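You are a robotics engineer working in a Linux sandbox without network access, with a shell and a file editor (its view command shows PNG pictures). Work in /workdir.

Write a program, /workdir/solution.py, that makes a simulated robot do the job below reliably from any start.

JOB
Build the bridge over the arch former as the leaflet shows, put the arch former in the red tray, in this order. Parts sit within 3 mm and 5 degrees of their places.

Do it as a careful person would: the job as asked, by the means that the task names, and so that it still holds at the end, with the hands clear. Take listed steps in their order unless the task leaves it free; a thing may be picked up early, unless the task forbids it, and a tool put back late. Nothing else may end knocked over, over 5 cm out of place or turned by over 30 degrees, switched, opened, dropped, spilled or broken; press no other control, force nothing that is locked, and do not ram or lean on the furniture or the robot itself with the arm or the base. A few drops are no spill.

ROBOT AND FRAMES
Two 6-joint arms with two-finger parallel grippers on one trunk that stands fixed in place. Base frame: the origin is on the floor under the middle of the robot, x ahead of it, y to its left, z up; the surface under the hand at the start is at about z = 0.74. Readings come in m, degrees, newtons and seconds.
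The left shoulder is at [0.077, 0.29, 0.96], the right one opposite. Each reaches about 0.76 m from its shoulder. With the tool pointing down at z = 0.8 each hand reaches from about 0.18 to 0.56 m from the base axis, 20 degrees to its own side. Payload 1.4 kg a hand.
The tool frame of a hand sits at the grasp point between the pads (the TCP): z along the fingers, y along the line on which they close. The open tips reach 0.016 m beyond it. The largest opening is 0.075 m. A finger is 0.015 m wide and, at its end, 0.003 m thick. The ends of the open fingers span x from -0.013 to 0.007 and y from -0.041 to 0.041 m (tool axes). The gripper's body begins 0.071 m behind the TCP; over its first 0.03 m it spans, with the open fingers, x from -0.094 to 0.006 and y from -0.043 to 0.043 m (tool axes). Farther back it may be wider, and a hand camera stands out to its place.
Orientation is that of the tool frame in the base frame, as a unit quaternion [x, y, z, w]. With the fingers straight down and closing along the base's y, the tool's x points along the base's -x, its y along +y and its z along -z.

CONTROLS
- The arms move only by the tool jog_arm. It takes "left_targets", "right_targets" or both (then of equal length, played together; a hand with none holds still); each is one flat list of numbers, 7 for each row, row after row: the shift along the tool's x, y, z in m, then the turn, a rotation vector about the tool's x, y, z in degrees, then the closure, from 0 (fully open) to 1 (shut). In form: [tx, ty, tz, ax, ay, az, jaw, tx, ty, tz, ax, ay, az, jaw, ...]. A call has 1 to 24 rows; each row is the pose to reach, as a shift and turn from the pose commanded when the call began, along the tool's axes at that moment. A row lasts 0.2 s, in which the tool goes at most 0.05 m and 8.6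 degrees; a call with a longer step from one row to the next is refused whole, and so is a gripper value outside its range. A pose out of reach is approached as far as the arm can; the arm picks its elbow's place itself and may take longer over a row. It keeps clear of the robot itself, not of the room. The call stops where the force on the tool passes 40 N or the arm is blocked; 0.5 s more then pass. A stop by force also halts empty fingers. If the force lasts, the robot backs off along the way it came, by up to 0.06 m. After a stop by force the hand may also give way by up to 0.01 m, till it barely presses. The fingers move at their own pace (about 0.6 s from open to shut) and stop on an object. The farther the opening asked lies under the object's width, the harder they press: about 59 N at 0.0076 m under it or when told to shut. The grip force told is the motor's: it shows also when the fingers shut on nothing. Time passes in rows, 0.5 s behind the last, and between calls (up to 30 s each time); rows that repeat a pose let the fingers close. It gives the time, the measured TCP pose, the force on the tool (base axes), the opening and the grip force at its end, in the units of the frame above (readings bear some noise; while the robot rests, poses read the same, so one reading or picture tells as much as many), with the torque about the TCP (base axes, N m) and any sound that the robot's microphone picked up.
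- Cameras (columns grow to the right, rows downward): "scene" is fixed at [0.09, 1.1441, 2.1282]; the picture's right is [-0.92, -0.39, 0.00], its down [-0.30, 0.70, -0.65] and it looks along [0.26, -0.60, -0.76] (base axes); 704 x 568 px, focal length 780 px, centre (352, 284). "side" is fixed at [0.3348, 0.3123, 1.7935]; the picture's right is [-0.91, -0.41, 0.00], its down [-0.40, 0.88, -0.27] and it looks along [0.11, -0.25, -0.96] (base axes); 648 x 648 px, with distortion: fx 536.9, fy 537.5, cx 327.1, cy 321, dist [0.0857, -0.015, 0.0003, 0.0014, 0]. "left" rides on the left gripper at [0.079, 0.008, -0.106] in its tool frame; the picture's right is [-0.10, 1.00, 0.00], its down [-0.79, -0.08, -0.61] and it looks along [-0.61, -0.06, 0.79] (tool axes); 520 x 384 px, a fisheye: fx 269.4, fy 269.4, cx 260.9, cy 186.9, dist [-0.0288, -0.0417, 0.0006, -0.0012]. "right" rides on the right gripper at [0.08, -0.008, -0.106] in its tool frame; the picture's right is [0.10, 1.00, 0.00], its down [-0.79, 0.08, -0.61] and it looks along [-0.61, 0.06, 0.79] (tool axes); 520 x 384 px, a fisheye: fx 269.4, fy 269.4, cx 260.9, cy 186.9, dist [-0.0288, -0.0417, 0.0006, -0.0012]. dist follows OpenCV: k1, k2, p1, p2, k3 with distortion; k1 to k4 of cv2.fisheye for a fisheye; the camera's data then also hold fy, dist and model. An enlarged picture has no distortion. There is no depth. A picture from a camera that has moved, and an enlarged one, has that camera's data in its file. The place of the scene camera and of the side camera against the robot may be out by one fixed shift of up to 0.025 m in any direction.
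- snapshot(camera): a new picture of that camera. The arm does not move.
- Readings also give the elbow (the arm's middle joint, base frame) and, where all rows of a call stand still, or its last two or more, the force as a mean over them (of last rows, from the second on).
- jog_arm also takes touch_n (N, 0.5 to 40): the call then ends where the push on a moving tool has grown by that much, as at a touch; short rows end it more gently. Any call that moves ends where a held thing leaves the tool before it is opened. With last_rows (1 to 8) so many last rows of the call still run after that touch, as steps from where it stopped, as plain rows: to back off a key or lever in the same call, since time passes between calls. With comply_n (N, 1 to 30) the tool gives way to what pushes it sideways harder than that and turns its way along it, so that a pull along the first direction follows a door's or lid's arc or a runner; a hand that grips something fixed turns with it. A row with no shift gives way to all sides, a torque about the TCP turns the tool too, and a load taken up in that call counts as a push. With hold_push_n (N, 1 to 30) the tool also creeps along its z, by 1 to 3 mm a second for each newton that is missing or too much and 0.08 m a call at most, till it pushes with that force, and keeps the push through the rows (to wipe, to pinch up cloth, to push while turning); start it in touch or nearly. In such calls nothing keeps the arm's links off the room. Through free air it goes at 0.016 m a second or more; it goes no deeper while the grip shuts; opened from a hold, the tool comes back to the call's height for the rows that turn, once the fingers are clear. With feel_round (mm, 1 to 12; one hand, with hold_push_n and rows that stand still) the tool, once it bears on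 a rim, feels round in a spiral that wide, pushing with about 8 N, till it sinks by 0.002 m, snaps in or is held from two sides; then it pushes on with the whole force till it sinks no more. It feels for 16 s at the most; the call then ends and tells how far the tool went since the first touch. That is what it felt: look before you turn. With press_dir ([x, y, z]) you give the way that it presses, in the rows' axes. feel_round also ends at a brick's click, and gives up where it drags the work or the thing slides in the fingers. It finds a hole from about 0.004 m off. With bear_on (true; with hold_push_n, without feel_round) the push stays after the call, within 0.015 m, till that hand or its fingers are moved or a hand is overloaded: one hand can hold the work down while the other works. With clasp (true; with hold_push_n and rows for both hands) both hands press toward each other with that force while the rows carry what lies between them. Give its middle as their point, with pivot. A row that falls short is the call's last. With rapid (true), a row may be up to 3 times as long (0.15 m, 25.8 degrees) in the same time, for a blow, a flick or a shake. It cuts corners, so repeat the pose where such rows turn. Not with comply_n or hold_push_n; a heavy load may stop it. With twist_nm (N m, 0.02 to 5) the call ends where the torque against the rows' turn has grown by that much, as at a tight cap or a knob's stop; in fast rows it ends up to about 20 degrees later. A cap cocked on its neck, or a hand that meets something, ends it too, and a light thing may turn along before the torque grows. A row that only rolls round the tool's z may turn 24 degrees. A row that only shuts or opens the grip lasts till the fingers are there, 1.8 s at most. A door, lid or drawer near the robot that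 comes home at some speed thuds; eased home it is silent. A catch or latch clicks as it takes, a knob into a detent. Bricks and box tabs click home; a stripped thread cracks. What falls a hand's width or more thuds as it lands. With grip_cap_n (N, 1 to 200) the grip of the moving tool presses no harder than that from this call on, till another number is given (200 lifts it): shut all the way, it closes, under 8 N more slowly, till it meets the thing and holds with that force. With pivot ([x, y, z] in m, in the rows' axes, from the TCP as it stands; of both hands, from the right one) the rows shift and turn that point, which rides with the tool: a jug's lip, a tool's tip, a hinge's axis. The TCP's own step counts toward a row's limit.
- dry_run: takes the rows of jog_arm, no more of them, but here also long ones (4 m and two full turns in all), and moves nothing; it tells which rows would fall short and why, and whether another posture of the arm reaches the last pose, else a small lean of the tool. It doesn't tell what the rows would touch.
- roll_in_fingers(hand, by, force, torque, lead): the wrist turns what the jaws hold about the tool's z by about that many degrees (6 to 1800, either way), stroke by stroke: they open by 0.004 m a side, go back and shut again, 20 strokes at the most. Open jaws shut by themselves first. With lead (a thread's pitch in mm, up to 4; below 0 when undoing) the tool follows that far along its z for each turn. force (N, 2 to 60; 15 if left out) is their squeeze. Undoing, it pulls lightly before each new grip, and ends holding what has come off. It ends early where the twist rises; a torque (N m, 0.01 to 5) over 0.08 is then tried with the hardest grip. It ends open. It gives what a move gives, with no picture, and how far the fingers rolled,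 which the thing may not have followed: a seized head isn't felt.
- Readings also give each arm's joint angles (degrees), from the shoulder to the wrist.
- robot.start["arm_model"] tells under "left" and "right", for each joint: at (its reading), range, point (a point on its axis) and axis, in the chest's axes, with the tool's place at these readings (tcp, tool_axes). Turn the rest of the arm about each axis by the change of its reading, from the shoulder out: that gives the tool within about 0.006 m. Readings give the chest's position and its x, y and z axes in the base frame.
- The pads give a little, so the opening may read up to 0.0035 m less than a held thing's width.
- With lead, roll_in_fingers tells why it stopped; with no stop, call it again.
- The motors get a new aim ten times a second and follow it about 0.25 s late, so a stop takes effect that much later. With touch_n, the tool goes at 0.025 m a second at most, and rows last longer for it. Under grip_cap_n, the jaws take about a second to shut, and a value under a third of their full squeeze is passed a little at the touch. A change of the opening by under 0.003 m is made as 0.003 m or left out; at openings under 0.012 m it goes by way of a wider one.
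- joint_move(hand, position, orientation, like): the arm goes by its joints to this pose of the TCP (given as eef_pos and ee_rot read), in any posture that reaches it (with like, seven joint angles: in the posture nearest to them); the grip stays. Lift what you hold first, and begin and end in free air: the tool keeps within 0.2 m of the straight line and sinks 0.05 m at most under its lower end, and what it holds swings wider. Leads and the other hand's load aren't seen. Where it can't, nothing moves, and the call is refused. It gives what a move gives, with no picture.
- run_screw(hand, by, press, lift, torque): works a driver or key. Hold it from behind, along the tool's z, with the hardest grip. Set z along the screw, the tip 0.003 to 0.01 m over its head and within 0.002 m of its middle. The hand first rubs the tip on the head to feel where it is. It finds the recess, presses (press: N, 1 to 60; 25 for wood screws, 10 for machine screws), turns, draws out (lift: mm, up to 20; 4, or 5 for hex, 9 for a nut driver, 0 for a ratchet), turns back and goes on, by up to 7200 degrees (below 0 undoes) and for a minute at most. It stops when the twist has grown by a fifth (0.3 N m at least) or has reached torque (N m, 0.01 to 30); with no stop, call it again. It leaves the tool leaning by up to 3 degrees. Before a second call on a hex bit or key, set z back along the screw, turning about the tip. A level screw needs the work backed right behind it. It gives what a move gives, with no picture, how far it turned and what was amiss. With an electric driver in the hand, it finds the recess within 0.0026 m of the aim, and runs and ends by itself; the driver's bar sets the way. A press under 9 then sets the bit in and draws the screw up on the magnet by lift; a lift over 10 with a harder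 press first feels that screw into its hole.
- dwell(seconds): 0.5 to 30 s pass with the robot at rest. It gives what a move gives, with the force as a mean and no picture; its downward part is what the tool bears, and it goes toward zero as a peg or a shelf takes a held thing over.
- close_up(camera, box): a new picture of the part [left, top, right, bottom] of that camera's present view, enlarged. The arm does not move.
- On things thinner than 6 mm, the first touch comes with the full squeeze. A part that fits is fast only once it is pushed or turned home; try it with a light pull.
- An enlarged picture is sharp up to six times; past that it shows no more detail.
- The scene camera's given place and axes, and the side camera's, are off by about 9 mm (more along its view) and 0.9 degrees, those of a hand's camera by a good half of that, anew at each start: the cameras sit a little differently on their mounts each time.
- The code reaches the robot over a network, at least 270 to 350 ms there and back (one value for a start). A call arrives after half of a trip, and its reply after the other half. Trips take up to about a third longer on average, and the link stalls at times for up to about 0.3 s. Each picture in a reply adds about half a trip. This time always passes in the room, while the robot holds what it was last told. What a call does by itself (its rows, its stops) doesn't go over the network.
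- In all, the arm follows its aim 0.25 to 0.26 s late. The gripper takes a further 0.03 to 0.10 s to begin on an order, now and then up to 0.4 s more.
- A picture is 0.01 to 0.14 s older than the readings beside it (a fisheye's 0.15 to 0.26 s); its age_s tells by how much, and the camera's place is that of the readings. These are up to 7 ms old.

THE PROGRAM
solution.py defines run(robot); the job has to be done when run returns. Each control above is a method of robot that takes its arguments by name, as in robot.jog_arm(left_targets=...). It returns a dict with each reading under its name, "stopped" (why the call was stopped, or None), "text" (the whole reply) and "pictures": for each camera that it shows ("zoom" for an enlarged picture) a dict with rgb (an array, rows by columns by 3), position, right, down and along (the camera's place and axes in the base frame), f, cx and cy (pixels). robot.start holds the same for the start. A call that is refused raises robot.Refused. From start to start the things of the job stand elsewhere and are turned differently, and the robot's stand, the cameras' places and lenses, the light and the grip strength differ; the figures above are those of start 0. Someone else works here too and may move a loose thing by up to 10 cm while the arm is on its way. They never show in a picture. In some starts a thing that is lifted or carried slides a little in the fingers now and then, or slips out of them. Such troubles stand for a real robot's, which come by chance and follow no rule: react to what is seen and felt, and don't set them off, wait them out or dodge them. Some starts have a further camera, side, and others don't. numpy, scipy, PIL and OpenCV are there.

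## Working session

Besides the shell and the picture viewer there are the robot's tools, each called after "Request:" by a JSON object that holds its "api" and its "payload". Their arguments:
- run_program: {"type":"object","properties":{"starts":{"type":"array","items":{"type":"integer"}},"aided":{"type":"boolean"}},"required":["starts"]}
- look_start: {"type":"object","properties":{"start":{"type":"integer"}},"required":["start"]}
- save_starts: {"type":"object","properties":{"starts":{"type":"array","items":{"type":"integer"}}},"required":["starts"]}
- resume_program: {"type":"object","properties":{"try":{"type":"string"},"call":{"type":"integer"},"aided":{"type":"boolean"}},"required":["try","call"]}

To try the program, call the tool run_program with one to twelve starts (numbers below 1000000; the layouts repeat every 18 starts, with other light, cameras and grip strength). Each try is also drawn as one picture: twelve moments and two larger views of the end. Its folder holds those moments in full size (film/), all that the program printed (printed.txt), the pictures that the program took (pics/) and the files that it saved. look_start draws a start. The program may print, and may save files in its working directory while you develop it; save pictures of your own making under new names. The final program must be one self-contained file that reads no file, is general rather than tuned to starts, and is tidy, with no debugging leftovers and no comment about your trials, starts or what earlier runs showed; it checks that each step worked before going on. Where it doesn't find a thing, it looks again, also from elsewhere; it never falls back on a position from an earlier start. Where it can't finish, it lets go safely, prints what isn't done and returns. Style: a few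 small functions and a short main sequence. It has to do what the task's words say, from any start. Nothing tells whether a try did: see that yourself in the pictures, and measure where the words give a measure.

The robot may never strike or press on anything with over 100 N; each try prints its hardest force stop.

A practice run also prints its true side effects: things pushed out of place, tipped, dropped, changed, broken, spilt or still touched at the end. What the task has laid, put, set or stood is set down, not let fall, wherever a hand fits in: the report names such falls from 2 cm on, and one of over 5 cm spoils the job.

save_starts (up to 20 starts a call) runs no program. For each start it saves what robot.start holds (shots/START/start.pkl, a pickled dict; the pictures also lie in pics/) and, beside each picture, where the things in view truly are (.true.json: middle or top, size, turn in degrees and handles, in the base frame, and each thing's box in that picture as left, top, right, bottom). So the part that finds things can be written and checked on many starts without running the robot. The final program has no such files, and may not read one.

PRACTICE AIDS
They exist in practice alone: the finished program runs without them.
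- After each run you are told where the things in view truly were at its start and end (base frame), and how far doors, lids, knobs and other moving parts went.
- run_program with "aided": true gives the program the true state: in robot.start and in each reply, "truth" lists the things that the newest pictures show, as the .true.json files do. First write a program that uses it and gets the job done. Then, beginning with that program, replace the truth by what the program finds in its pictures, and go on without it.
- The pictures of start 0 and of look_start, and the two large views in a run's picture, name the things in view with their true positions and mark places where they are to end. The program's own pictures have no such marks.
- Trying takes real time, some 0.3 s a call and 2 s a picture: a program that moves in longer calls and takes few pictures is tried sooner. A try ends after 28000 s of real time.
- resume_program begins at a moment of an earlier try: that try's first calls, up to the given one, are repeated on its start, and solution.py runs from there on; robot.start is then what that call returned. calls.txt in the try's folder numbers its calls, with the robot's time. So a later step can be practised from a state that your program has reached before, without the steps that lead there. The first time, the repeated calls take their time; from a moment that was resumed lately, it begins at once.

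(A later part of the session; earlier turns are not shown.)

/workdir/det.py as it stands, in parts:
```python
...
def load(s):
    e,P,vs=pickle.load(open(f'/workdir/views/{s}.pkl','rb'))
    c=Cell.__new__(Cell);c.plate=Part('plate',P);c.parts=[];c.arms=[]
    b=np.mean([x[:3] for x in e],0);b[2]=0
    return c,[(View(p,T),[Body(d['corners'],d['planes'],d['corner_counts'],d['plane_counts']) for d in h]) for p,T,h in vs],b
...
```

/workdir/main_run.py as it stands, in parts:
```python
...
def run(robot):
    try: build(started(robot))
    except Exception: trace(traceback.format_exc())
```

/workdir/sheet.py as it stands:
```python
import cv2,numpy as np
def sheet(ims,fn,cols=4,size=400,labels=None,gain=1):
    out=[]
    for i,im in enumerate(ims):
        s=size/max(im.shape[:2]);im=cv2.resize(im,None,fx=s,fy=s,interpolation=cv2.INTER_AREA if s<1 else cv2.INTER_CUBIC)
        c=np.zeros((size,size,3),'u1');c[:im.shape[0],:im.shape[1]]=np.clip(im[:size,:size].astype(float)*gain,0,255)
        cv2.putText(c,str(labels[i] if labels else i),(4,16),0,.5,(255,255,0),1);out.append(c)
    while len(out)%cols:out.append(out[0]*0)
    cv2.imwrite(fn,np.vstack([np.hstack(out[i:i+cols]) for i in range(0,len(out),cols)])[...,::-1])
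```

```bash
cd /workdir && cat src/j_job.py; cat v0.py; cat lg.sh; cat fits.py
```

```text
# ---------------------------------------------------------------- the bridge, in the leaflet's order

SITES = [("former", np.eye(4)),
         *(("abutment", shift(0, 99.3 * s, -6) @ turn(Z, 90 - 90 * s)) for s in (1, -1)),
         *(("stone", shift(z=-12.6) @ turn(X, angle * s) @ shift(z=73.1)) for angle in (54, 36, 18) for s in (1, -1)),
         ("keystone", shift(z=60.5)),
         *(("pier", shift(0, 117 * s, 33.2)) for s in (1, -1)),
         ("deck", shift(z=88.8)),
         ("lamp", shift(z=96.8))]
TILTS = {"abutment": range(3, 18, 2), "stone": range(0, 23, 2), "keystone": range(0, 23, 2), "deck": range(0, 23, 2)}


def goals_for(kind, T):
    """Poses for letting go of a part whose place is T, and their costs.

    Far from the robot the hand cannot close along x, so a part goes in near edge first; a stone at the crown can also be
    held by its upper edges and slide the last few mm.
    """
    tilts = np.array(TILTS.get(kind, [0]))
    edge = pose(T[:3, 3] - 22 * MM * X)
    goals, costs = edge @ turn(Y, -tilts) @ inv(edge) @ T, tilts * (tilts / 6 if kind == "abutment" else 1.0)
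    if "stone" in kind and T[2, 2] > 0.9:
        drops = np.arange(8, 15, 2)
        goals, costs = np.concatenate([goals, T @ shift(z=drops)]), np.r_[costs, drops]
    return (goals[:, None] @ symmetries(kind)).reshape(-1, 4, 4), np.repeat(costs, len(symmetries(kind)))


def plan(cell, parts, goals, costs, patience=2):
    """The next move on the way to the goals; it takes another part aside where that one is in the way."""
    planner = Planner(cell.arms, cell.fixed(), cell.loose())
    for rests, twists in ((1, [0]), (1, range(-30, 31, 6)), (4, range(-42, 43, 6))):
        move = planner.first_move(parts, goals, costs, cell.stages(parts[0], rests=rests), twists)
        if move:
            break
    else:
        raise Trouble(f"no grasp takes the {parts[0].kind} there")
    if not move.in_the_way:
        return move
    if not patience:
        raise Trouble(f"the {move.in_the_way[0].kind} is in the way")
    return plan_aside(cell, move.in_the_way[0], move.hands + [move.part.shape.body.at(move.goal)], patience - 1)


def plan_aside(cell, part, avoid=(), patience=2):
    stages = cell.stages(part, [*avoid, part.body])
    if not len(stages):
        raise Trouble(f"there is no room to lay the {part.kind} aside")
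    move = plan(cell, [part], stages, apart(stages, part.T)[0] / 100, patience)
    move.last = False
    return move


def walled_in(cell, part):
    """Whether the bridge will bar the way to the part by the time that it is needed."""
    if part.middle[0] < cell.plate.middle[0] or part.middle[2] > PLATE_Z + 25 * MM:
        return False
    needed = max(i for i, (kind, _) in enumerate(SITES) if kind == part.kind)
    bridge = [SHAPES[kind].body.at(cell.plate.T @ site) for kind, site in SITES[:needed]]
    stages = cell.stages(part)
    return not Planner(cell.arms, Body.joined([cell.fixed()] + bridge), []).first_move([part], stages, np.zeros(len(stages)), stages[:0])


def sight_bridge(cell, arm, view):
    """Where the plate is, as this arm sees it from here."""
    loose = [part.body for part in cell.parts if part.site is None]
    fit = best_fit(cell.bridge(), cell.plate.T, view, (2, 0.5), arm.blockers() + loose)
    note("bridge", Part("plate", cell.plate.T), fit)
    if fit.score < 0.4:
        raise Trouble("the bridge does not show where it stood")
    arm.learn_landmark(cell.plate.T, fit)
    trace("errors", arm.errors)
    before, view.T = view.T, arm.tool @ arm.mount
    return view.T @ inv(before) @ fit.T


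def choose_goal(cell, move, plate, site):
    """The best pose for letting go, now that the part's seat in the fingers is known."""
    arm, (goals, costs) = move.arm, goals_for(move.part.kind, plate @ site)
    tools = goals @ inv(arm.held)
    costs = np.where((apart(goals, move.goal)[1] < 30) & (arm.room(tools) > 0.5), costs, np.inf)
    fixed = cell.fixed().at(plate @ inv(cell.plate.T))
    for best in np.argsort(costs)[:np.isfinite(costs).sum()]:
        if arm.body(tools[best], [move.width, move.opening]).gap(fixed) > 0.2:
            return goals[best]
    raise Trouble(f"the {move.part.kind} sits too far askew in the fingers")


def pivoted(T, point, axis, degrees):
    centre = pose(apply(T, np.array(point) * MM))
    return centre @ turn(axis, degrees) @ inv(centre) @ T


def way_in(kind, goal, site):
    """The poses by which a part goes the last bit: the first is just clear of what it meets, the last is where it is let go."""
    outward = np.sign(site[1, 3])
    if kind == "abutment":       # the near inner corner dips into the pocket and slides up against its walls; then the rest follows
        corner, tilt = (-22 * outward, -32.7, 0), np.degrees(np.arcsin(abs(goal[2, 0])))
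        steep = pivoted(goal, corner, Y, min(0, tilt - 5))
        dipped = pivoted(steep, corner, X, 3.5 * outward)
        return [shift(x, y * outward, z) @ T for x, y, z, T in ((2.2, 2.2, 10, dipped), (2.2, 2.2, 1.5, dipped), (-3, -3, 1.5, dipped),
                                                                (-3, -2, 0.5, steep), (-1.5, -0.5, -1, goal))]
    if kind == "stone":          # it leans on the steeper of the two faces that bear it
        bias = outward * (36 - np.degrees(np.arccos(site[2, 2]))) / 36
        return [shift(z=6) @ goal, shift(0, 1.2 * bias, 1.2) @ goal]
    return [shift(z={"former": 8, "keystone": 8}.get(kind, 12)) @ goal, shift(z=-1) @ goal]


def surroundings(cell, site):
    return apply(cell.plate.T @ site, box((-45, 45), (-55, 55), (-20, 10)) * MM)


def measure(cell, arm, part, site):
    """Looks where a part sits on the bridge; tells whether that is its place."""
    part.T, part.site = cell.plate.T @ site, site
    view = arm.look(np.vstack([part.body.corners, surroundings(cell, site)]), 20)
    part.site = None
    seen = sight_bridge(cell, arm, view) @ inv(cell.plate.T)
    fit = best_fit(part.shape, seen @ part.T, view, (2, 2), arm.blockers() + [body.at(seen) for body in cell.bodies(without=part)])
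    note("built", part, fit)
    if fit.score < 0.45:
        raise Trouble(f"the {part.kind} does not show at its place")
    part.T = inv(seen) @ fit.T
    miss = between(cell.plate.T @ site, moved(part.T, [0, 0, 0]))
    distance = np.linalg.norm(part.middle - apply(cell.plate.T @ site, part.shape.middle)) / MM
    trace("SITS", part.kind, miss, round(fit.score, 2), round(distance, 1))
    return distance < 2.2 and np.linalg.norm(miss[3:5 if part.kind == "lamp" else 6]) < 3.5


def build_in(cell, move, site):
    """Sets the held part in its place on the bridge and looks whether it sits there."""
    arm, part = move.arm, move.part

    def way():
        plate = sight_bridge(cell, arm, check_hold(cell, arm, move.width, [surroundings(cell, site)]))
        return way_in(part.kind, choose_goal(cell, move, plate, site), site)

    travel(cell, arm, shift(z=35) @ move.goal @ inv(arm.held))
    poses = way()
    for _ in range(4):
        for _ in range(3):
            arm.move(poses[0] @ inv(arm.held), pace=6)
            poses = way()
            miss = between(poses[0], part.T)
            trace("hover miss", miss)
            if np.linalg.norm(miss[:2]) < 1 and np.linalg.norm(miss[3:]) < 1:
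                break
        for T in poses[1:]:
            arm.move(T @ inv(arm.held), pace=2.5, touching=True)
            trace("  lag", between(arm.aim, arm.read), arm.force)
        poses = way()
        trace("end miss", between(poses[-1], part.T))
        if between(poses[-1], part.T)[2] < 3.5:
            break
    let_go(arm, move.opening)
    if measure(cell, arm, part, site):
        part.site = site


def draw_out(cell, arm):
    """Slides the held former out from under the arch."""
    T = arm.tool
    for x in (0, 10, 25, 45, 60):
        arm.move(shift(-x, 0, -0.7) @ T, pace=3, touching=True)
        trace("  lag", between(arm.aim, arm.read), arm.force)


def carry_out(cell, move, site=None):
    trace("MOVE", describe(move))
    if not close_on(cell, move):
        return
    if move.part.site is not None:
        draw_out(cell, move.arm)
        move.part.site = None
    move.arm.move(shift(z=30) @ move.arm.tool, pace=6)
    check_hold(cell, move.arm, move.width)
    if move.last and site is not None:
        build_in(cell, move, site)
    else:
        lay_down(cell, move)


def fill(cell, kind, site):
    """Does the next move towards having a part at the site."""
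    place = SHAPES[kind].body.at(cell.plate.T @ site)
    there = sorted((part for part in cell.loose() if part.body.gap(place) < 0), key=lambda part: -part.middle[2])
    if there and there[0].kind != kind:
        return carry_out(cell, plan_aside(cell, there[0]))
    parts = there[:1] or [part for part in cell.loose() if part.kind == kind]
    carry_out(cell, plan(cell, parts, *goals_for(kind, cell.plate.T @ site)), site)


def in_tray(cell):
    former, tray = cell.of_kind("former")[0], cell.of_kind("tray")[0]
    return (abs(apply(inv(tray.T), former.body.corners)[:, :2]) < np.array([93, 78]) * MM).all()


def put_in_tray(cell):
    former, tray = cell.of_kind("former")[0], cell.of_kind("tray")[0]
    goals = tray.T @ shift(z=4) @ turn(Z, np.arange(0, 360, 15)) @ shift(13)
    site, former.site = former.site, None
    move = plan(cell, [former], goals, np.zeros(len(goals)))
    former.site = site
    carry_out(cell, move)


def empty_sites(cell):
    return [(kind, site) for kind, site in SITES if not any(part.site is site for part in cell.parts)]


def step(cell):
    """Does the next move of the job; gives False when there is none left."""
    empty = empty_sites(cell)
    if all(kind == "former" for kind, _ in empty):
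        if in_tray(cell):
            return False
        put_in_tray(cell)
    elif behind := [part for part in cell.loose() if part.kind != "former" and walled_in(cell, part)]:
        carry_out(cell, plan_aside(cell, behind[0]))
    else:
        fill(cell, *empty[0])
    return True


def recover(cell):
    """Frees the hands and finds everything anew."""
    for arm in cell.arms:
        arm.move(shift(z=30) @ arm.tool, pace=6)
        if arm.part and arm.width > 8:
            put_aside(cell, arm)
        arm.part = None
        arm.grip(OPEN)
    survey(cell)


def put_aside(cell, arm):
    raise Trouble("cannot put aside")


def build(cell):
    troubles = 0
    for _ in range(60):
        try:
            if not step(cell):
                break
        except Trouble as trouble:
            trace("TROUBLE", trouble)
            troubles += 1
            if troubles > 3:
                raise
            recover(cell)
    for arm in cell.arms:
        park(cell, arm)
from lib import *
class VArm(Arm):
    def __init__(s,name):
        s.name=name;s.side=1 if name=='left' else -1;s.errors=np.zeros(21)
PL={0:(585,50),1:(535,50),2:(535,-200),3:(535,50),4:(535,50),5:(635,0),6:(635,50),7:(635,0),8:(585,-50),9:(485,0),10:(535,0),11:(585,-50),12:(535,-50),13:(585,-50),14:(585,-50),15:(585,50),16:(535,100),17:(535,0)}
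def vcell(s):
    e,P,parts=pickle.load(open(f'/workdir/cells/{s}.pkl','rb'))
    c=Cell.__new__(Cell);c.arms=[VArm('left'),VArm('right')];c.plate=Part('plate',P);c.parts=[Part(k,T) for k,T in parts]
    for a,x in zip(c.arms,e):a.errors=x
    PL[s]=tuple((P[:2,3]*1000-np.mean(e,0)[:2]).round().astype(int).tolist())
    return c
def desc(m):
    pass
    return f"{m.arm.name[0].upper()}{m.part.kind[:4]}w{m.width:.0f}"+(f'~{m.twist}' if m.twist else '')+('' if m.last else f"->({m.goal[0,3]*1000:.0f},{m.goal[1,3]*1000:.0f})")
if __name__=='__main__':
  for s in map(int,sys.argv[1:]):
    c=vcell(s);out=[];t0=time.time();n=0
    for p in c.loose():
        for it in range(4):
            if p.kind=='former' or not walled_in(c,p):break
            try:m=plan_aside(c,p)
            except Trouble as e:out.append(f'!!{e}');break
            m.part.T=m.goal;out.append('W'+desc(m));n+=1
    for kind,site in SITES:
        for it in range(8):
            goals,costs=goals_for(kind,c.plate.T@site)
            try:m=plan(c,[p for p in c.loose() if p.kind==kind],goals,costs)
            except Trouble as e:
                out.append(f'!!{kind}:{e}');p=[p for p in c.loose() if p.kind==kind][0];p.T=c.plate.T@site;p.site=site;break
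            n+=1;m.part.T=m.goal;d=desc(m)
            if m.last:
                tilt=np.degrees(np.arcsin(abs(m.goal[2,0]))) if kind!='lamp' else 0
                T=m.goal@m.grasp
                out.append(d+(f't{tilt:.0f}' if tilt>.5 else '')+(f'^{apart(m.goal,c.plate.T@site)[0]:.0f}' if tilt<.5 and apart(m.goal,c.plate.T@site)[0]>1 else '')+('u' if T[2,0]>0 else 'd')+f'{np.degrees(np.arccos(-T[2,2])):.0f}');m.part.T=c.plate.T@site;m.part.site=site;break
            out.append(d)
        else: out.append('LOOP')
    print(s,PL[s],n,f'{time.time()-t0:.0f}s',' '.join(out),flush=True)
#!/bin/bash
# lg.sh RUN [pattern]: log without chatter
awk '/MOVE/{p=1} p' /workdir/runs/$1*/log.txt | grep -v -e restless -e '\^\^' -e '~~' | grep -E "${2:-.}" | sed -E 's/ +/ /g'
import sys,glob,cv2,numpy as np
from sheet import sheet
d=glob.glob(f'/workdir/runs/{sys.argv[1]}*')[0];ns=[]
for a in sys.argv[2:]:
    ns+=list(range(int(a.split('-')[0]),int(a.split('-')[1])+1)) if '-' in a else [int(a)]
ims=[cv2.imread(f'{d}/fits/{n:03d}.jpg') for n in ns];ims=[i[...,::-1] for i in ims if i is not None]
sheet(ims,'/tmp/s.png',min(len(ims),4 if len(ims)>6 else 3),400 if len(ims)>6 else 520)
```

View /workdir/start0/pics/000_scene.png

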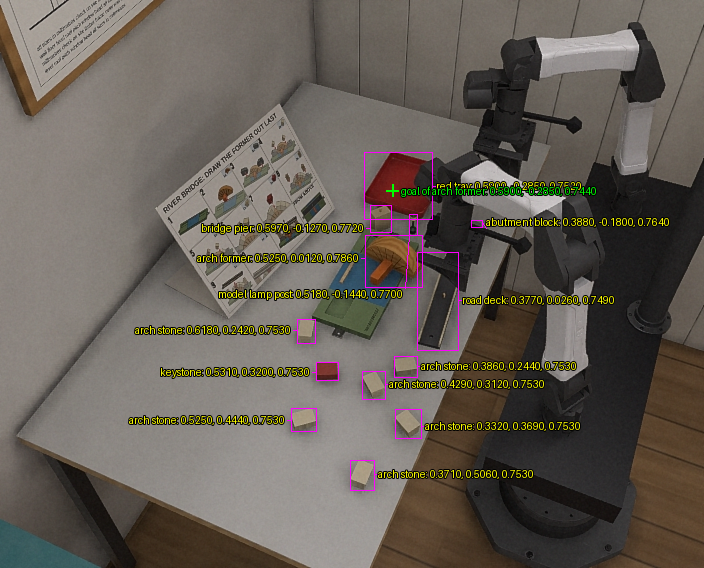

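```bash
cd /workdir && ./lg.sh 022_start91 'MOVE|SITS|TROUBLE|STOP|miss|lag' | cut -c1-170 | head -150
```

```text
[69] MOVE left former w40 twist 0 from [551.48 122.16] to [539.74 23.49 756. ] last=True tilt 0 lean d18
[86] hover miss [-0.69 -0.18 -0.58 0.31 0.23 -0.26]
[87] lag [ 0.6 0.14 0.68 0.18 -0.06 0.03] [-0.9 0.8 -0.4]
[89] end miss [ 0.33 -1.57 1.43 -0.08 -0.14 -0.34]
[93] SITS former [ 0.37 -1.16 0.44 -0.1 -0.23 -0.24] 0.89 1.2
[93] MOVE right abutment w44 twist 0 from [ 314.58 -339.01] to [399.74 127.49 740. ] last=False tilt 0 lean d24
[110] MOVE left abutment w44 twist 0 from [399.74 127.49] to [539.71 122.79 751.15] last=True tilt 3 lean d3
[129] hover miss [ 1.04 1.67 -0.6 -0.42 0.18 -0.25]
[132] hover miss [ 0.95 -2.08 0.02 -0.2 -0.09 -0.02]
[135] hover miss [-2.11 -0.22 -2.09 0.03 0.15 0.04]
[136] lag [-0.72 0.08 1.91 0.02 -0.08 -0.03] [ 2.5 -1. 0. ]
[137] lag [ 1.59 2.13 0.2 0.42 -0.57 -0.01] [ 2.8 -0.2 -1.4]
[138] lag [ 2.16 2.09 0.51 0.97 -0.83 0.2 ] [ 2.7 -0.7 -0.2]
[139] lag [ 0.57 1.58 1.57 0.31 -0.6 0.18] [-1. 0.7 0.2]
[141] end miss [ 1.53 0.42 2.28 0.51 -0.75 0.03]
[146] SITS abutment [-0.38 -0.41 0.23 0.23 0.14 0.09] 0.71 0.6
[146] MOVE right abutment w44 twist 0 from [ 357.39 -246.39] to [539.71 -75.81 751.15] last=True tilt 3 lean u7
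[162] hover miss [-1.48 -1.02 -1.25 0.37 0.37 0.34]
[164] hover miss [-1.06 -0.67 -2.12 -0.06 0.17 -0.06]
[166] hover miss [ 0.37 0.36 1.17 0.07 0.01 -0.04]
[167] lag [-0.3 -0.96 1.07 0.14 0.06 -0.15] [-1. -1.2 -0.2]
[168] lag [ 1.57 -1.68 -0.77 -0.41 -0.33 -0.51] [ 3.8 0.3 -0.3]
[169] lag [ 1.77 -0.68 0.54 -0.53 -0.89 -0.39] [3.2 0.1 0.1]
[170] lag [ 1.01 -1.32 1.3 -0.24 -0.71 -0.16] [-3.2 -1.3 0.3]
[171] end miss [ 1.26 -1.54 1.47 -0.4 -0.39 -0.1 ]
[174] SITS abutment [-0.33 0.38 0.84 0.91 0.46 -0.22] 0.69 0.9
[174] MOVE right stone w44 twist 0 from [397.76 -53.68] to [539.74 -35.65 786.37] last=True tilt 0 lean u30
[179] MOVE right stone w44 twist 0 from [396.68 50.56] to [539.74 -35.65 786.37] last=True tilt 0 lean u30
[192] hover miss [ 0.4 0.36 1.52 -0.06 -0.54 0.09]
[193] lag [-0.08 -0.05 -0.31 0.04 0.09 0.24] [-1.8 0.3 0.2]
[194] end miss [-0.01 0.16 0.11 -0.23 -0.18 0.17]
[198] SITS stone [ 0.27 -1.19 -0.16 -0.17 0.39 -0.2 ] 0.9 1.2
[198] MOVE left stone w44 twist 0 from [343.92 366.07] to [539.74 82.63 786.37] last=True tilt 0 lean u36
[214] hover miss [ 0.74 -1.22 2.04 -0.18 -0.54 0.24]
[217] hover miss [-0.5 -0.65 0.32 0.17 0.05 -0.1 ]
[218] lag [-0.57 0.87 0.05 0.07 -0.04 -0. ] [-1.1 -0.3 0.5]
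[220] end miss [-1.84 0.13 -0.25 0.23 0.12 -0.2 ]
[224] SITS stone [-2.28 -1.08 1.29 -1.03 1.67 -0.28] 0.81 2.5
[224] MOVE left stone w44 twist 0 from [537.46 81.55] to [539.74 82.63 786.37] last=True tilt 0 lean u6
[242] hover miss [-1.24 1.69 0.78 0.11 -0.4 -0.27]
[245] hover miss [-0.98 0.54 0.72 0.15 -0.51 -0.11]
[248] hover miss [ 0.9 -0.49 1.51 0.26 -0.11 -0.1 ]
[249] lag [ 0.76 -0.24 -0.69 -0.1 0.17 -0.05] [-1.9 0.9 -0.6]
[251] end miss [-0.34 -0.14 -1.12 -0.13 1.66 0.6 ]
[255] SITS stone [-1.63 -2.01 1. 1. -0.19 -0.31] 0.94 2.9
[255] MOVE left stone w44 twist 0 from [538.11 80.62] to [539.74 82.63 786.37] last=True tilt 0 lean u6
[273] hover miss [ 0.16 -0.74 2.8 -0.33 0.48 0.35]
[274] lag [-0.28 0.88 -0.32 -0.08 0.23 0.33] [ 0.3 -0.1 0. ]
[276] end miss [-1.21 1.03 -0.31 0.01 1.09 0.56]
[280] SITS stone [-2.49 -1.87 1.01 0.78 -0.25 -0.09] 0.9 3.4
[280] MOVE left stone w44 twist 0 from [537.25 80.76] to [539.74 82.63 786.37] last=True tilt 0 lean u6
[298] hover miss [-2.66 1.2 -1.46 -0.08 1.18 0.26]
[301] hover miss [-2.01 0.84 -0.46 -0.05 0.1 0.09]
[304] hover miss [-0.37 -0.76 1.34 -0.1 -0.59 -0.07]
[305] lag [-0.38 -0.34 1.14 -0.01 0.01 -0.15] [ 0.6 0.3 -0.5]
[307] end miss [-0.08 -0.4 0.89 0.07 0.08 -0.19]
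[311] SITS stone [-0.86 -1.79 0.82 0.63 -0.26 -0.2 ] 0.95 2.3
[311] MOVE left stone w44 twist 0 from [538.87 80.83] to [539.74 82.63 786.37] last=True tilt 0 lean u6
[329] hover miss [-1.15 0.84 2.61 0.32 0.39 -0.22]
[332] hover miss [-0.61 0.36 0.99 0.03 0.29 -0.04]
[333] lag [-0.21 -0.11 0.83 -0.05 0.01 -0.14] [ 0.7 -0.4 1.4]
[335] end miss [-0.89 0.51 0.92 -0. 0.49 -0.08]
[339] SITS stone [-0.69 -1.84 0.79 0.75 -0.34 -0.18] 0.93 2.3
[339] MOVE left stone w44 twist 0 from [539.05 80.78] to [539.74 82.63 786.37] last=True tilt 0 lean u6
[357] hover miss [-0.8 -1.08 2.38 0.02 -0.63 -0.01]
[360] hover miss [-0.61 -0.58 1.3 0.2 0.39 0.26]
[361] lag [0.38 0.93 1. 0.11 0.31 0.26] [-0.7 -0.2 0.6]
[363] end miss [-0.77 0.73 0.85 0.14 1.05 0.38]
[367] SITS stone [-1.66 -1.83 0.25 0.47 -0.13 -0.31] 0.93 2.5
[367] MOVE left stone w44 twist 0 from [538.08 80.8 ] to [539.74 82.63 786.37] last=True tilt 0 lean u6
[385] hover miss [-1.14 0.77 2.55 0.17 -0.36 0.02]
[388] hover miss [-0.4 0.52 0.94 0.26 -0.12 -0.03]
[389] lag [-0.06 -1.06 0.26 -0.2 0.25 0.04] [-4. 1.2 0.1]
[391] end miss [-0.95 -1.6 0.86 -0.14 0.33 -0.01]
[395] SITS stone [-0.11 -1.76 0.16 0.47 -0.1 -0.31] 0.94 1.8
[395] MOVE right stone w44 twist 0 from [395.77 -45.7 ] to [539.74 -19.48 802.54] last=True tilt 0 lean d36
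[402] MOVE right stone w44 twist 0 from [397.68 -52.04] to [539.74 -19.48 802.54] last=True tilt 0 lean d48
[418] hover miss [ 0.09 -0.96 0.25 0.06 -0.04 0.81]
[419] lag [ 0.59 1.55 -0.77 0.24 -0.18 0.38] [-1.5 0.2 -0.9]
[421] end miss [ 0.54 1.16 -0.07 -0.1 -0.03 0.32]
[425] SITS stone [ 1.5 -0.43 -0.21 -2.24 -0.05 -0.45] 0.85 1.4
[425] MOVE left stone w44 twist 0 from [389.09 302.33] to [539.74 66.45 802.54] last=True tilt 0 lean d12
[443] hover miss [ 0.83 -1.05 2.27 -0.36 0.32 0.04]
[446] hover miss [ 0.2 -2.1 -0.01 -0.29 0.31 0.08]
[449] hover miss [-1.16 -1.18 -2.02 -0.31 0.14 0.08]
[450] lag [ 0.3 -0.66 2.25 -0.25 0.02 -0.01] [-1.7 2. 0.2]
[453] end miss [ 0.12 -1.8 1.92 -0.32 -0.01 0.02]
[457] SITS stone [ 1.31 -0.53 0.9 0.96 -1.24 0.96] 0.92 1.6
[457] MOVE left stone w44 twist 0 from [348.4 211.69] to [539.74 0.9 812.92] last=True tilt 0 lean u18
[475] hover miss [-2.73 -0.54 0.44 0.13 -0.33 -0.07]
[478] hover miss [-1.34 -0.16 -0.69 -0.08 -0.07 -0.03]
[481] hover miss [-0.75 0.09 0.03 -0.03 0.17 0.1 ]
[482] lag [-0.06 0.33 0.55 -0.06 0.15 0.03] [-0.6 0.1 0.1]
[484] end miss [-0.81 0.55 0.53 -0.17 0.33 0.13]
[488] SITS stone [-0.63 0.63 1.09 0.75 -0.67 -0.17] 0.96 1.4
[488] MOVE left stone w44 twist 0 from [615.48 191.52] to [539.74 46.08 812.92] last=True tilt 0 lean d0
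[494] TROUBLE the stone is not where it was seen
[519] MOVE left stone w44 twist 0 from [648.84 118.53] to [399.74 231.49 740. ] last=False tilt 0 lean d30
[535] MOVE left stone w44 twist 0 from [399.74 231.49] to [539.74 46.08 812.92] last=True tilt 0 lean d18
[555] hover miss [-0.17 -0.53 0.29 -0.19 0.69 -1.05]
[558] hover miss [-0.97 -0.95 -1.43 -0.07 0.53 -0.61]
[561] hover miss [-0.72 -0.97 -0.2 -0.06 0.1 -0.27]
[562] lag [ 0.01 -1.18 0.64 -0.05 0.02 -0.28] [ 1.7 -0.5 0.5]
[564] end miss [ 0.21 -2.04 1.28 -0.17 -0.09 -0.36]
[568] SITS stone [ 0.9 -1.04 1.44 -0.62 -0.14 -0.03] 0.97 1.9
[568] MOVE left keystone w44 twist 0 from [548.55 393.39] to [539.73 23.49 817.27] last=True tilt 2 lean d18
[588] hover miss [ 0.09 -0.26 -2.65 0.67 -0.11 0.03]
[589] lag [ 1.49 -0.2 0.56 -0.24 0.04 -0.26] [ 3.7 -1.9 1.3]
[591] end miss [ 1.44 -1.37 0.85 0.12 -0.56 -0.44]
[595] SITS keystone [ 1.39 -0.98 0.54 0.51 -0.28 -0.02] 0.96 1.8
[595] MOVE left pier w26 twist 0 from [ 407.32 -176.4 ] to [539.74 140.49 789.2 ] last=True tilt 0 lean d24
[599] MOVE left pier w26 twist 0 from [ 405.9 -170.47] to [539.74 140.49 789.2 ] last=True tilt 0 lean d18
[616] hover miss [ 0.53 1.85 -0.06 0.08 -0.61 -0.3 ]
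[618] hover miss [-0.02 0.5 1.29 0.08 0.11 0.33]
[619] lag [ 0.4 0.39 2.45 -0.13 -0.2 0.16] [ 2.8 -0.6 5.8]
[620] end miss [-0.72 -0.14 3.09 -0.33 0.8 -0.15]
[623] SITS pier [-0.92 1.01 1.54 -0.48 -0.92 -0.58] 0.82 2.4
[623] MOVE left pier w26 twist 0 from [538.82 141.5 ] to [539.74 140.49 789.2 ] last=True tilt 0 lean d6
[638] hover miss [-1.44 1.12 -4.29 -0.58 1.51 -0.43]
[640] hover miss [-1.47 0.6 -1.5 -0.2 0.69 -0.24]
[643] hover miss [-0.81 -0.14 -0.16 -0.21 0.35 -0.01]
[644] lag [ 0.78 -0.17 8.29 -0.03 -0.27 -0.15] [-1.6 0.1 8.3]
[646] end miss [ 1.34 -0.63 8.69 1.47 0.19 0.01]
[648] hover miss [ 1.75 0.08 1.32 -0.84 -2.62 -0.32]
[650] hover miss [ 2.48 0.21 1.92 -0.19 -0.78 0.23]
[652] hover miss [ 0.6 0.17 0.69 0. -0.28 0.15]
[653] lag [-0.62 0.12 1.79 -0.07 0.11 0.05] [ 2. -0.1 4.3]
[654] end miss [-1.23 -0.1 2.36 0.03 1.34 0.17]
[658] SITS pier [-0.6 0.07 1.45 0.03 -0.42 0.17] 0.84 1.7
[658] MOVE right pier w26 twist 0 from [ 471.95 -156.54] to [539.74 -93.51 789.2 ] last=True tilt 0 lean d18
[676] hover miss [-1.87 -0.15 -1.03 0.38 -0.12 -0.54]
[678] hover miss [ 2.18 0.45 1.01 0.02 -0.11 -0.05]
[680] hover miss [ 0.43 -0.16 -1.21 -0.16 0.07 -0.04]
[681] lag [-1.01 -0.31 0.61 -0.18 -0.06 -0.07] [2.3 1.5 2.8]
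[682] end miss [-0.55 -0.33 1.71 -0.14 -0.54 0.33]
[685] SITS pier [-0.16 -0.36 0.36 -0.13 -0.87 0.03] 0.79 0.7
[685] MOVE left deck w50 twist 0 from [327.25 5.74] to [539.74 23.49 844.8 ] last=True tilt 0 lean u12
[690] MOVE left deck w50 twist 0 from [321.45 4.1 ] to [539.74 23.49 844.8 ] last=True tilt 0 lean d24
[708] hover miss [-0.09 1.76 0.4 -0.01 -0.41 -0.02]
[711] hover miss [ 0.69 -1.16 1.98 -0.14 -0.5 -0.01]
[714] hover miss [ 0.87 -1.36 1.41 -0.15 -0.45 -0.01]
[715] lag [ 0.4 -0.95 2.84 -0.15 -0.04 -0.11] [-1.1 0.5 3.7]
[717] end miss [ 1.66 -0.69 5.11 -0.16 0.06 -0.08]
[720] hover miss [ 1.52 1.93 -1.52 -0.08 1.54 -0.05]
[723] hover miss [-1.06 -3.35 -1.22 0.21 -1.17 0.02]
[726] hover miss [ 0.23 -1.5 2.02 -0.52 -0.1 -0.11]
[727] lag [ 1.1 1.04 7.35 -0.31 -0.16 -0.13] [ 2.9 1.3 10. ]
[729] end miss [ 0.9 -0.35 6.94 -0.07 -0.68 -0.04]
[732] hover miss [ 0.8 1.19 0.99 -0.07 0.37 -0.03]
[735] hover miss [ 0.63 -1.98 -0.15 0.1 -0.05 -0.01]
```

```bash
cd /workdir && ./lg.sh 022_start107 'MOVE|SITS|TROUBLE|STOP' | cut -c1-200 | head -90; ls runs/022_start107; ls runs/022_start107/film
```

```text
[72] MOVE right former w40 twist 0 from [545.01 66.08] to [543.23 19.08 756. ] last=True tilt 0 lean d30
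[109] SITS former [ 1.23 1.53 1.24 0.03 -0.19 0.27] 0.77 2.3
[109] MOVE right former w40 twist 0 from [544.45 20.61] to [543.23 19.08 756. ] last=True tilt 0 lean d30
[133] SITS former [1.05 0.41 1.02 0. 0.01 0.49] 0.76 1.5
[133] MOVE right abutment w44 twist 0 from [ 406.62 -291.99] to [399.23 -48.92 740. ] last=False tilt 0 lean d0
[153] MOVE left abutment w44 twist 0 from [399.23 -48.92] to [543.2 118.38 751.15] last=True tilt 3 lean d12
[187] SITS abutment [-0.37 -0.63 0.66 -0.05 0.28 -0.13] 0.63 0.9
[187] MOVE right abutment w44 twist 0 from [ 327.74 -433.39] to [543.2 -80.22 751.15] last=True tilt 3 lean d3
[217] SITS abutment [-0.41 -0.3 0.56 -0.4 -0.1 0.13] 0.6 0.7
[217] MOVE right stone w44 twist 0 from [391.36 173.17] to [543.23 -40.06 786.37] last=True tilt 0 lean u24
[243] SITS stone [-0.05 0.83 -0.47 0.43 0.39 -0.22] 0.94 1.0
[243] MOVE left stone w44 twist 0 from [503.87 459.77] to [543.23 78.22 786.37] last=True tilt 0 lean u36
[267] SITS stone [ 0.09 -0.37 1.42 -1.05 2.03 0.06] 0.82 1.3
[267] MOVE right stone w44 twist 0 from [382.71 30.19] to [543.23 -23.89 802.54] last=True tilt 0 lean d24
[296] SITS stone [ 0.33 -0.49 -0.11 -2.71 0.29 0.11] 0.84 0.5
[296] MOVE left stone w44 twist 0 from [612.82 231.7 ] to [543.23 62.04 802.54] last=True tilt 0 lean u18
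[325] SITS stone [ 0.55 -1.36 1.53 -0.37 0.08 0.24] 0.79 2.0
[325] MOVE left stone w44 twist 0 from [456.49 368.39] to [543.21 -3.51 813.69] last=True tilt 2 lean d36
[357] SITS stone [-0.71 0.26 -0.06 0.65 0.03 0.55] 0.83 0.7
[357] MOVE left stone w44 twist 0 from [326.2 255.06] to [543.23 41.67 812.92] last=True tilt 0 lean d30
[385] SITS stone [-1.39 -1. 0.36 1.62 0.64 -0.84] 0.92 1.9
[385] MOVE left keystone w44 twist 0 from [607.32 324.33] to [543.23 19.08 824.5 ] last=True tilt 0 lean d36
[415] SITS keystone [-1.28 -1.83 0.72 0.77 -4.23 -1.05] 0.76 3.1
[415] MOVE left keystone w44 twist 6 from [541.95 17.25] to [399.23 227.08 740. ] last=False tilt 0 lean d24
[434] MOVE left keystone w44 twist 0 from [399.23 227.08] to [543.01 19.08 819.56] last=True tilt 8 lean d20
[462] SITS keystone [-2.89 -1.49 -0.66 0.4 -0.28 -0.47] 0.73 3.4
[462] TROUBLE no grasp takes the keystone there
calls.txt
film
film.png
fits
log.txt
pics
printed.txt
rec.pkl
solution.py
00_0s.png
01_36s.png
02_66s.png
03_107s.png
04_166s.png
05_208s.png
06_293s.png
07_367s.png
08_505s.png
09_692s.png
10_780s.png
11_902s.png
```

```bash
cd /workdir && cat /tmp/ev.py; export OMP_NUM_THREADS=1 OPENBLAS_NUM_THREADS=1; time python3 /tmp/ev.py 91 107 2>&1 | cut -c1-230 | head -70; ./lg.sh 022_start91 'MOVE|SITS|TROUBLE|STOP' | tail -22 | cut -c1-200
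```

```text
import sys;sys.path.insert(0,'/workdir')
from lib import *
def ev(case,alike,spread,snap):
    n,kind,site,pic,T,P,parts,tool,w=case;Fit.ALIKE=alike;v=View(pic,T)
    c=Cell.__new__(Cell);c.plate=Part('plate',P);c.parts=[]
    for k,Tp,s,me in parts:
        p=Part(k,Tp);p.site=s;c.parts.append(p)
        if s is not None and snap:p.T=moved(P@s,between(P@s,Tp)*[1 if 'stone' in k or k=='former' else 0,k=='former',0,0,0,0])
        if me:part=p
    bl=[b.at(tool) for b in fingers(w)+[PALM]]
    f=best_fit(c.bridge(),P,v,(2,.5),bl+[p.body for p in c.parts if p.site is None]);seen=f.T@inv(P)
    g=best_fit(part.shape,seen@P@site,v,spread,bl+[b.at(seen) for b in c.bodies(without=part)],(1,3,8))
    return between(P@site,inv(seen)@g.T),f.score,g.score
for s in sys.argv[1:]:
  for case in pickle.load(open(f'/workdir/views/sits{s}.pkl','rb')):
    print(case[0],case[1][:4],*[f'{" ".join(f"{x:4.1f}" for x in m)} {a:.2f} {b:.2f} |' for m,a,b in (ev(case,8,(2,1,.7,.7,.7,1),1),ev(case,30,(2,1,.7,.7,.7,1),1))])
93 form  0.3 -1.1  0.4 -0.0 -0.1 -0.3 0.80 0.88 |  0.3 -1.0  0.3  0.1 -0.1 -0.3 0.79 0.86 |
146 abut -0.4 -0.4  0.1  0.2  0.0  0.1 0.85 0.71 | -0.4 -0.4  0.1  0.1  0.0  0.1 0.85 0.71 |
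174 abut  0.2 -0.1  0.2  0.1  0.1 -0.1 0.66 0.68 |  0.2 -0.2  0.1  0.1  0.0 -0.1 0.67 0.67 |
198 ston  0.5 -0.9 -0.1  0.2  0.1 -0.1 0.64 0.86 |  0.5  1.2 -0.3  0.6  0.2 -0.1 0.67 0.85 |
224 ston -2.1 -0.8  2.2 -1.1  2.1 -0.3 0.63 0.81 | -1.9 -0.6  1.2 -0.8  1.4 -0.2 0.63 0.76 |
255 ston -1.5 -0.9  0.4  0.6  0.0 -0.3 0.68 0.85 | -1.5 -0.8  0.2  0.5  0.0 -0.3 0.67 0.84 |
280 ston -2.3 -2.0  0.9  1.0 -0.1 -0.1 0.69 0.82 | -2.3 -1.6  0.3  0.7 -0.1 -0.0 0.68 0.83 |
311 ston -0.7 -2.0  0.9  0.9 -0.2 -0.2 0.69 0.86 | -0.7 -1.6  0.2  0.7 -0.1 -0.1 0.68 0.89 |
339 ston -0.5 -2.0  0.8  1.1 -0.2 -0.2 0.68 0.83 | -0.5 -1.7  0.3  0.8 -0.1 -0.1 0.67 0.86 |
367 ston -1.5 -1.9  0.3  0.7 -0.1 -0.3 0.71 0.93 | -1.5 -1.6  0.1  0.4 -0.1 -0.1 0.69 0.90 |
395 ston  0.1 -1.9  0.2  0.7 -0.0 -0.3 0.71 0.93 |  0.1 -1.7 -0.0  0.4 -0.0 -0.2 0.69 0.91 |
425 ston  1.2 -0.0 -0.2 -0.0  0.0 -0.0 0.67 0.81 |  1.5 -0.1 -0.5 -1.8 -0.1 -0.4 0.67 0.85 |
457 ston  0.9 -0.5  0.3  0.2  0.1  0.1 0.62 0.88 |  0.9 -0.4  0.4  0.2  0.0  0.1 0.62 0.89 |
488 ston -0.7  0.6  0.1 -0.1 -0.0 -0.2 0.56 0.94 | -0.6  0.5  0.1 -0.1 -0.0 -0.1 0.55 0.94 |
568 ston  0.9 -0.1 -0.1  1.2  0.2  0.0 0.58 0.95 |  0.8  0.0 -0.1  1.6  0.2 -0.0 0.57 0.95 |
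595 keys  1.4 -0.0 -0.1  0.1  0.1  0.1 0.62 0.95 |  1.3 -0.0 -0.0  0.0  0.1  0.0 0.62 0.94 |
623 pier -0.2  1.4 -0.3 -0.4 -0.3 -0.4 0.62 0.81 | -0.1  1.4 -0.4 -0.5 -0.4 -0.5 0.63 0.82 |
658 pier -0.2  0.6 -0.2 -0.4 -0.2  0.0 0.66 0.84 | -0.3  0.6 -0.1 -0.3 -0.1  0.0 0.63 0.83 |
685 pier -0.5  0.0  1.1 -0.5 -0.6  0.0 0.60 0.79 | -0.2  0.0  0.7 -0.4 -0.4  0.0 0.59 0.77 |
754 deck  2.8  5.0 11.4  0.2 -1.7  0.1 0.73 0.83 |  0.0 -0.8  3.3  0.6 -0.3 -0.0 0.71 0.82 |
819 deck -1.1  0.0  0.3  0.1 -0.1  0.3 0.76 0.78 | -1.1  0.0  0.1  0.0 -0.0  0.3 0.76 0.77 |
850 deck  0.3 -0.0  2.1  0.4 -0.2 -0.0 0.73 0.81 |  0.2  0.3  1.4  0.2 -0.2 -0.0 0.71 0.78 |
878 deck -0.7 -0.1  1.9  0.4 -0.0 -0.2 0.70 0.79 | -0.6 -0.2  1.3  0.2 -0.1 -0.2 0.72 0.77 |
109 form  1.1  1.5  1.0 -0.1 -0.0  0.3 0.74 0.76 |  1.1  1.5  1.1  0.0 -0.1  0.3 0.75 0.77 |
133 form  0.9  0.5  0.8  0.0  0.1  0.5 0.73 0.75 |  0.9  0.5  0.8  0.1 -0.0  0.5 0.71 0.76 |
187 abut -0.3 -0.6  0.3 -0.0  0.1 -0.1 0.68 0.63 | -0.2 -0.5  0.2  0.1  0.0 -0.1 0.67 0.61 |
217 abut  0.2 -0.2 -0.3 -0.2  0.4  0.2 0.79 0.59 |  0.3 -0.1 -0.1 -0.1  0.1  0.2 0.79 0.57 |
243 ston  0.2  1.3 -0.4  0.6  0.4 -0.1 0.70 0.90 |  0.2  1.1 -0.3  0.5  0.2 -0.1 0.68 0.87 |
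267 ston  0.4  0.7 -0.2 -0.3  1.4  0.1 0.64 0.82 |  0.3  0.3 -0.2 -0.3  1.5  0.2 0.61 0.80 |
296 ston  0.5 -0.2 -0.9 -2.7  0.4  0.2 0.55 0.84 |  0.6  0.3 -0.6 -1.5  0.3  0.1 0.54 0.80 |
325 ston  0.5 -0.9  0.9 -0.4  0.0  0.2 0.61 0.78 |  0.6 -0.4  0.1  0.0  0.0  0.0 0.61 0.75 |
357 ston -0.8 -0.0  0.1  0.2 -0.1 -0.0 0.61 0.74 | -0.6  0.0  0.0  0.1 -0.0  0.0 0.59 0.73 |
385 ston -1.4 -0.1  0.2  0.9  0.1 -0.9 0.61 0.92 | -1.4 -0.1  0.2  1.0  0.3 -1.0 0.61 0.92 |
415 keys -0.4  0.8  1.8 -0.0 -4.0 -0.9 0.57 0.78 | -1.7  0.7  0.8 -0.6 -0.4 -0.3 0.56 0.69 |
462 keys -2.9  0.1 -0.1 -0.0 -0.1 -0.1 0.57 0.83 | -2.9  0.0 -0.2  0.0 -0.0 -0.3 0.57 0.83 |
[690] MOVE left deck w50 twist 0 from [321.45 4.1 ] to [539.74 23.49 844.8 ] last=True tilt 0 lean d24
[754] SITS deck [ 3.35 5.53 11.74 0.32 -1.82 0.05] 0.83 13.4
[754] MOVE left deck w50 twist 0 from [543.09 29.01] to [539.74 23.49 844.8 ] last=True tilt 0 lean u24
[819] SITS deck [-1.95 0.11 1.69 0.37 -0.75 0.27] 0.8 2.6
[819] MOVE left deck w50 twist 0 from [537.79 23.6 ] to [539.74 23.49 844.8 ] last=True tilt 0 lean u18
[850] SITS deck [-0.36 0.31 3.14 0.53 -0.53 -0. ] 0.81 3.2
[850] MOVE left deck w50 twist 0 from [539.38 23.8 ] to [539.74 23.49 844.8 ] last=True tilt 0 lean u18
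[878] SITS deck [-1.13 0.18 3.02 0.68 0.1 -0.02] 0.8 3.2
[878] MOVE left deck w50 twist 0 from [538.61 23.67] to [539.74 23.49 844.8 ] last=True tilt 0 lean u18
[939] SITS deck [-10.85 1.11 5.34 0.63 5.15 0.04] 0.73 11.8
[939] MOVE left deck w50 twist 0 from [528.89 24.59] to [539.74 23.49 844.8 ] last=True tilt 0 lean u18
[985] STOP ['time_s: 1489.5', "left joints allow a turn about the tool's z of: [230.0, -10.0]", 'stopped in row 6 (left hand): the held thing left the tool; the commanded pose is now the measured one'
[987] TROUBLE the deck is not in the fingers: they are 6 mm apart
[1011] MOVE left deck w50 twist 0 from [370.63 26.91] to [539.74 23.49 844.8 ] last=True tilt 0 lean u18
[1015] MOVE left deck w50 twist 0 from [369.11 25.66] to [539.74 23.49 844.8 ] last=True tilt 0 lean u18
[1079] SITS deck [-1.55 -0.5 1.13 0.56 -0.99 0.52] 0.87 2.0
[1079] MOVE right lamp w14 twist 0 from [ 428.85 -290.84] to [539.74 23.49 852.8 ] last=True tilt 0 lean u42
[1084] MOVE right lamp w14 twist 0 from [ 426.35 -289.2 ] to [539.74 23.49 852.8 ] last=True tilt 0 lean u42
[1088] TROUBLE the lamp is not where it was seen
[1113] MOVE right lamp w14 twist 0 from [ 428.94 -290.91] to [539.74 23.49 852.8 ] last=True tilt 0 lean u42
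[1120] MOVE right lamp w14 twist 0 from [ 425.92 -288.09] to [539.74 23.49 852.8 ] last=True tilt 0 lean u42
[1124] TROUBLE the lamp is not where it was seen
real	0m23.769s
user	0m22.130s
sys	0m1.284s
```

```bash
cd /workdir && python3 - <<'E'
import json,glob
f=glob.glob('shots/0/pics/*scene.true.json')[0]
for t in json.load(open(f))['things'][:20]: print(t)
E
cat runs/022_start107/printed.txt | tail -40 | cut -c1-250; tail -3 runs/022_start107/calls.txt | cut -c1-200
```

```text
{'name': 'abutment block', 'centre': [0.388, -0.18, 0.764], 'size': [0.065, 0.044, 0.048], 'yaw': 25.0, 'tilt': 0, 'foot_top_z': [0.74, 0.788], 'box': [471, 220, 482, 227]}
{'name': 'abutment block', 'centre': [0.43, -0.383, 0.764], 'size': [0.065, 0.044, 0.048], 'yaw': -35.0, 'tilt': 0, 'foot_top_z': [0.74, 0.788]}
{'name': 'arch stone', 'centre': [0.386, 0.244, 0.753], 'size': [0.031, 0.044, 0.026], 'yaw': -57.0, 'tilt': 0, 'foot_top_z': [0.74, 0.766], 'box': [394, 356, 417, 377]}
{'name': 'arch stone', 'centre': [0.429, 0.312, 0.753], 'size': [0.031, 0.044, 0.026], 'yaw': -131.0, 'tilt': 0, 'foot_top_z': [0.74, 0.766], 'box': [362, 371, 385, 399]}
{'name': 'arch stone', 'centre': [0.332, 0.369, 0.753], 'size': [0.031, 0.044, 0.026], 'yaw': -120.0, 'tilt': 0, 'foot_top_z': [0.74, 0.766], 'box': [395, 409, 421, 438]}
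{'name': 'arch stone', 'centre': [0.371, 0.506, 0.753], 'size': [0.031, 0.044, 0.026], 'yaw': -178.0, 'tilt': 0, 'foot_top_z': [0.74, 0.766], 'box': [350, 460, 374, 490]}
{'name': 'arch stone', 'centre': [0.618, 0.242, 0.753], 'size': [0.031, 0.044, 0.026], 'yaw': 16.0, 'tilt': 0, 'foot_top_z': [0.74, 0.766], 'box': [297, 319, 315, 343]}
{'name': 'arch stone', 'centre': [0.525, 0.444, 0.753], 'size': [0.031, 0.044, 0.026], 'yaw': 131.0, 'tilt': 0, 'foot_top_z': [0.74, 0.766], 'box': [291, 408, 316, 431]}
{'name': 'keystone', 'centre': [0.531, 0.32, 0.753], 'size': [0.031, 0.044, 0.026], 'yaw': -64.0, 'tilt': 0, 'foot_top_z': [0.74, 0.766], 'box': [316, 362, 338, 380]}
{'name': 'bridge pier', 'centre': [0.597, -0.127, 0.772], 'size': [0.026, 0.044, 0.064], 'yaw': 142.0, 'tilt': 0, 'foot_top_z': [0.74, 0.804], 'box': [370, 205, 391, 232]}
{'name': 'bridge pier', 'centre': [0.437, -0.256, 0.772], 'size': [0.026, 0.044, 0.064], 'yaw': -99.0, 'tilt': 0, 'foot_top_z': [0.74, 0.804]}
{'name': 'road deck', 'centre': [0.377, 0.026, 0.749], 'size': [0.28, 0.05, 0.019], 'yaw': 96.0, 'tilt': 0, 'foot_top_z': [0.74, 0.759], 'box': [417, 252, 458, 350]}
{'name': 'model lamp post', 'centre': [0.518, -0.144, 0.77], 'size': [0.018, 0.018, 0.061], 'yaw': -129.0, 'tilt': 0, 'foot_top_z': [0.74, 0.801], 'box': [409, 214, 417, 235]}
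{'name': 'arch former', 'centre': [0.525, 0.012, 0.786], 'size': [0.131, 0.105, 0.061], 'yaw': 170.0, 'tilt': 0, 'foot_top_z': [0.756, 0.817], 'handles': [[0.529, 0.039, 0.771]], 'box': [365, 235, 422, 287]}
{'name': 'red tray', 'top': [0.59, -0.285, 0.744], 'size': [0.182, 0.152], 'yaw': -90.0}
{'name': 'red tray', 'centre': [0.59, -0.285, 0.752], 'size': [0.19, 0.16, 0.025], 'yaw': -90.0, 'tilt': 0, 'foot_top_z': [0.74, 0.765], 'box': [364, 152, 432, 219]}
517 896.6 s jog_arm
518 896.9 s close_up
519 901.5 s jog_arm
```

```bash
cd /workdir && ./lg.sh 022_start91 'lamp' | cut -c1-200; python3 - <<'E'
import re,subprocess
L=open('/workdir/runs/022_start91/log.txt').read()
ns=re.findall(r'#(\d+) (?:lying|found \S+) lamp',L);print(ns)
subprocess.run(['python3','fits.py','022_start91']+ns[-8:])
E
```

```text
[519] #232 found 0.73 lamp 0.74 89 [-4.04 6.02 0.52 0.48 0.49 0.24]
[519] runner-up lamp 0.30
[1011] #481 found 0.67 lamp 0.75 86 [-4.05 7.45 0.34 0.56 0.08 -0.09]
[1011] runner-up lamp 0.21
[1079] MOVE right lamp w14 twist 0 from [ 428.85 -290.84] to [539.74 23.49 852.8 ] last=True tilt 0 lean u42
[1084] #520 lying lamp 0.61 232 [-2.51 1.64 7.81 -0.68 -0.2 2.76]
[1084] MOVE right lamp w14 twist 0 from [ 426.35 -289.2 ] to [539.74 23.49 852.8 ] last=True tilt 0 lean u42
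[1088] #521 lying lamp 0.28 222 [-2.84 -1.56 -1.23 -0.45 0.18 2.38]
[1088] TROUBLE the lamp is not where it was seen
[1113] #523 found 0.67 lamp 0.74 89 [-3.97 7.38 0.31 0.57 0.12 0.03]
[1113] runner-up lamp 0.22
[1113] MOVE right lamp w14 twist 0 from [ 428.94 -290.91] to [539.74 23.49 852.8 ] last=True tilt 0 lean u42
[1117] #524 lying lamp 0.58 221 [-2.47 1.63 4.53 -0.78 -0.19 -0.42]
[1120] #525 lying lamp 0.75 267 [-0.55 1.19 3.52 -0.06 -0.17 -0.04]
[1120] MOVE right lamp w14 twist 0 from [ 425.92 -288.09] to [539.74 23.49 852.8 ] last=True tilt 0 lean u42
[1124] #526 lying lamp 0.30 222 [-2.22 -3.27 -0.2 -0.11 -0.25 -4.61]
[1124] TROUBLE the lamp is not where it was seen
exp.Trouble: the lamp is not where it was seen
['29', '232', '481', '520', '521', '523', '524', '525', '526']
```

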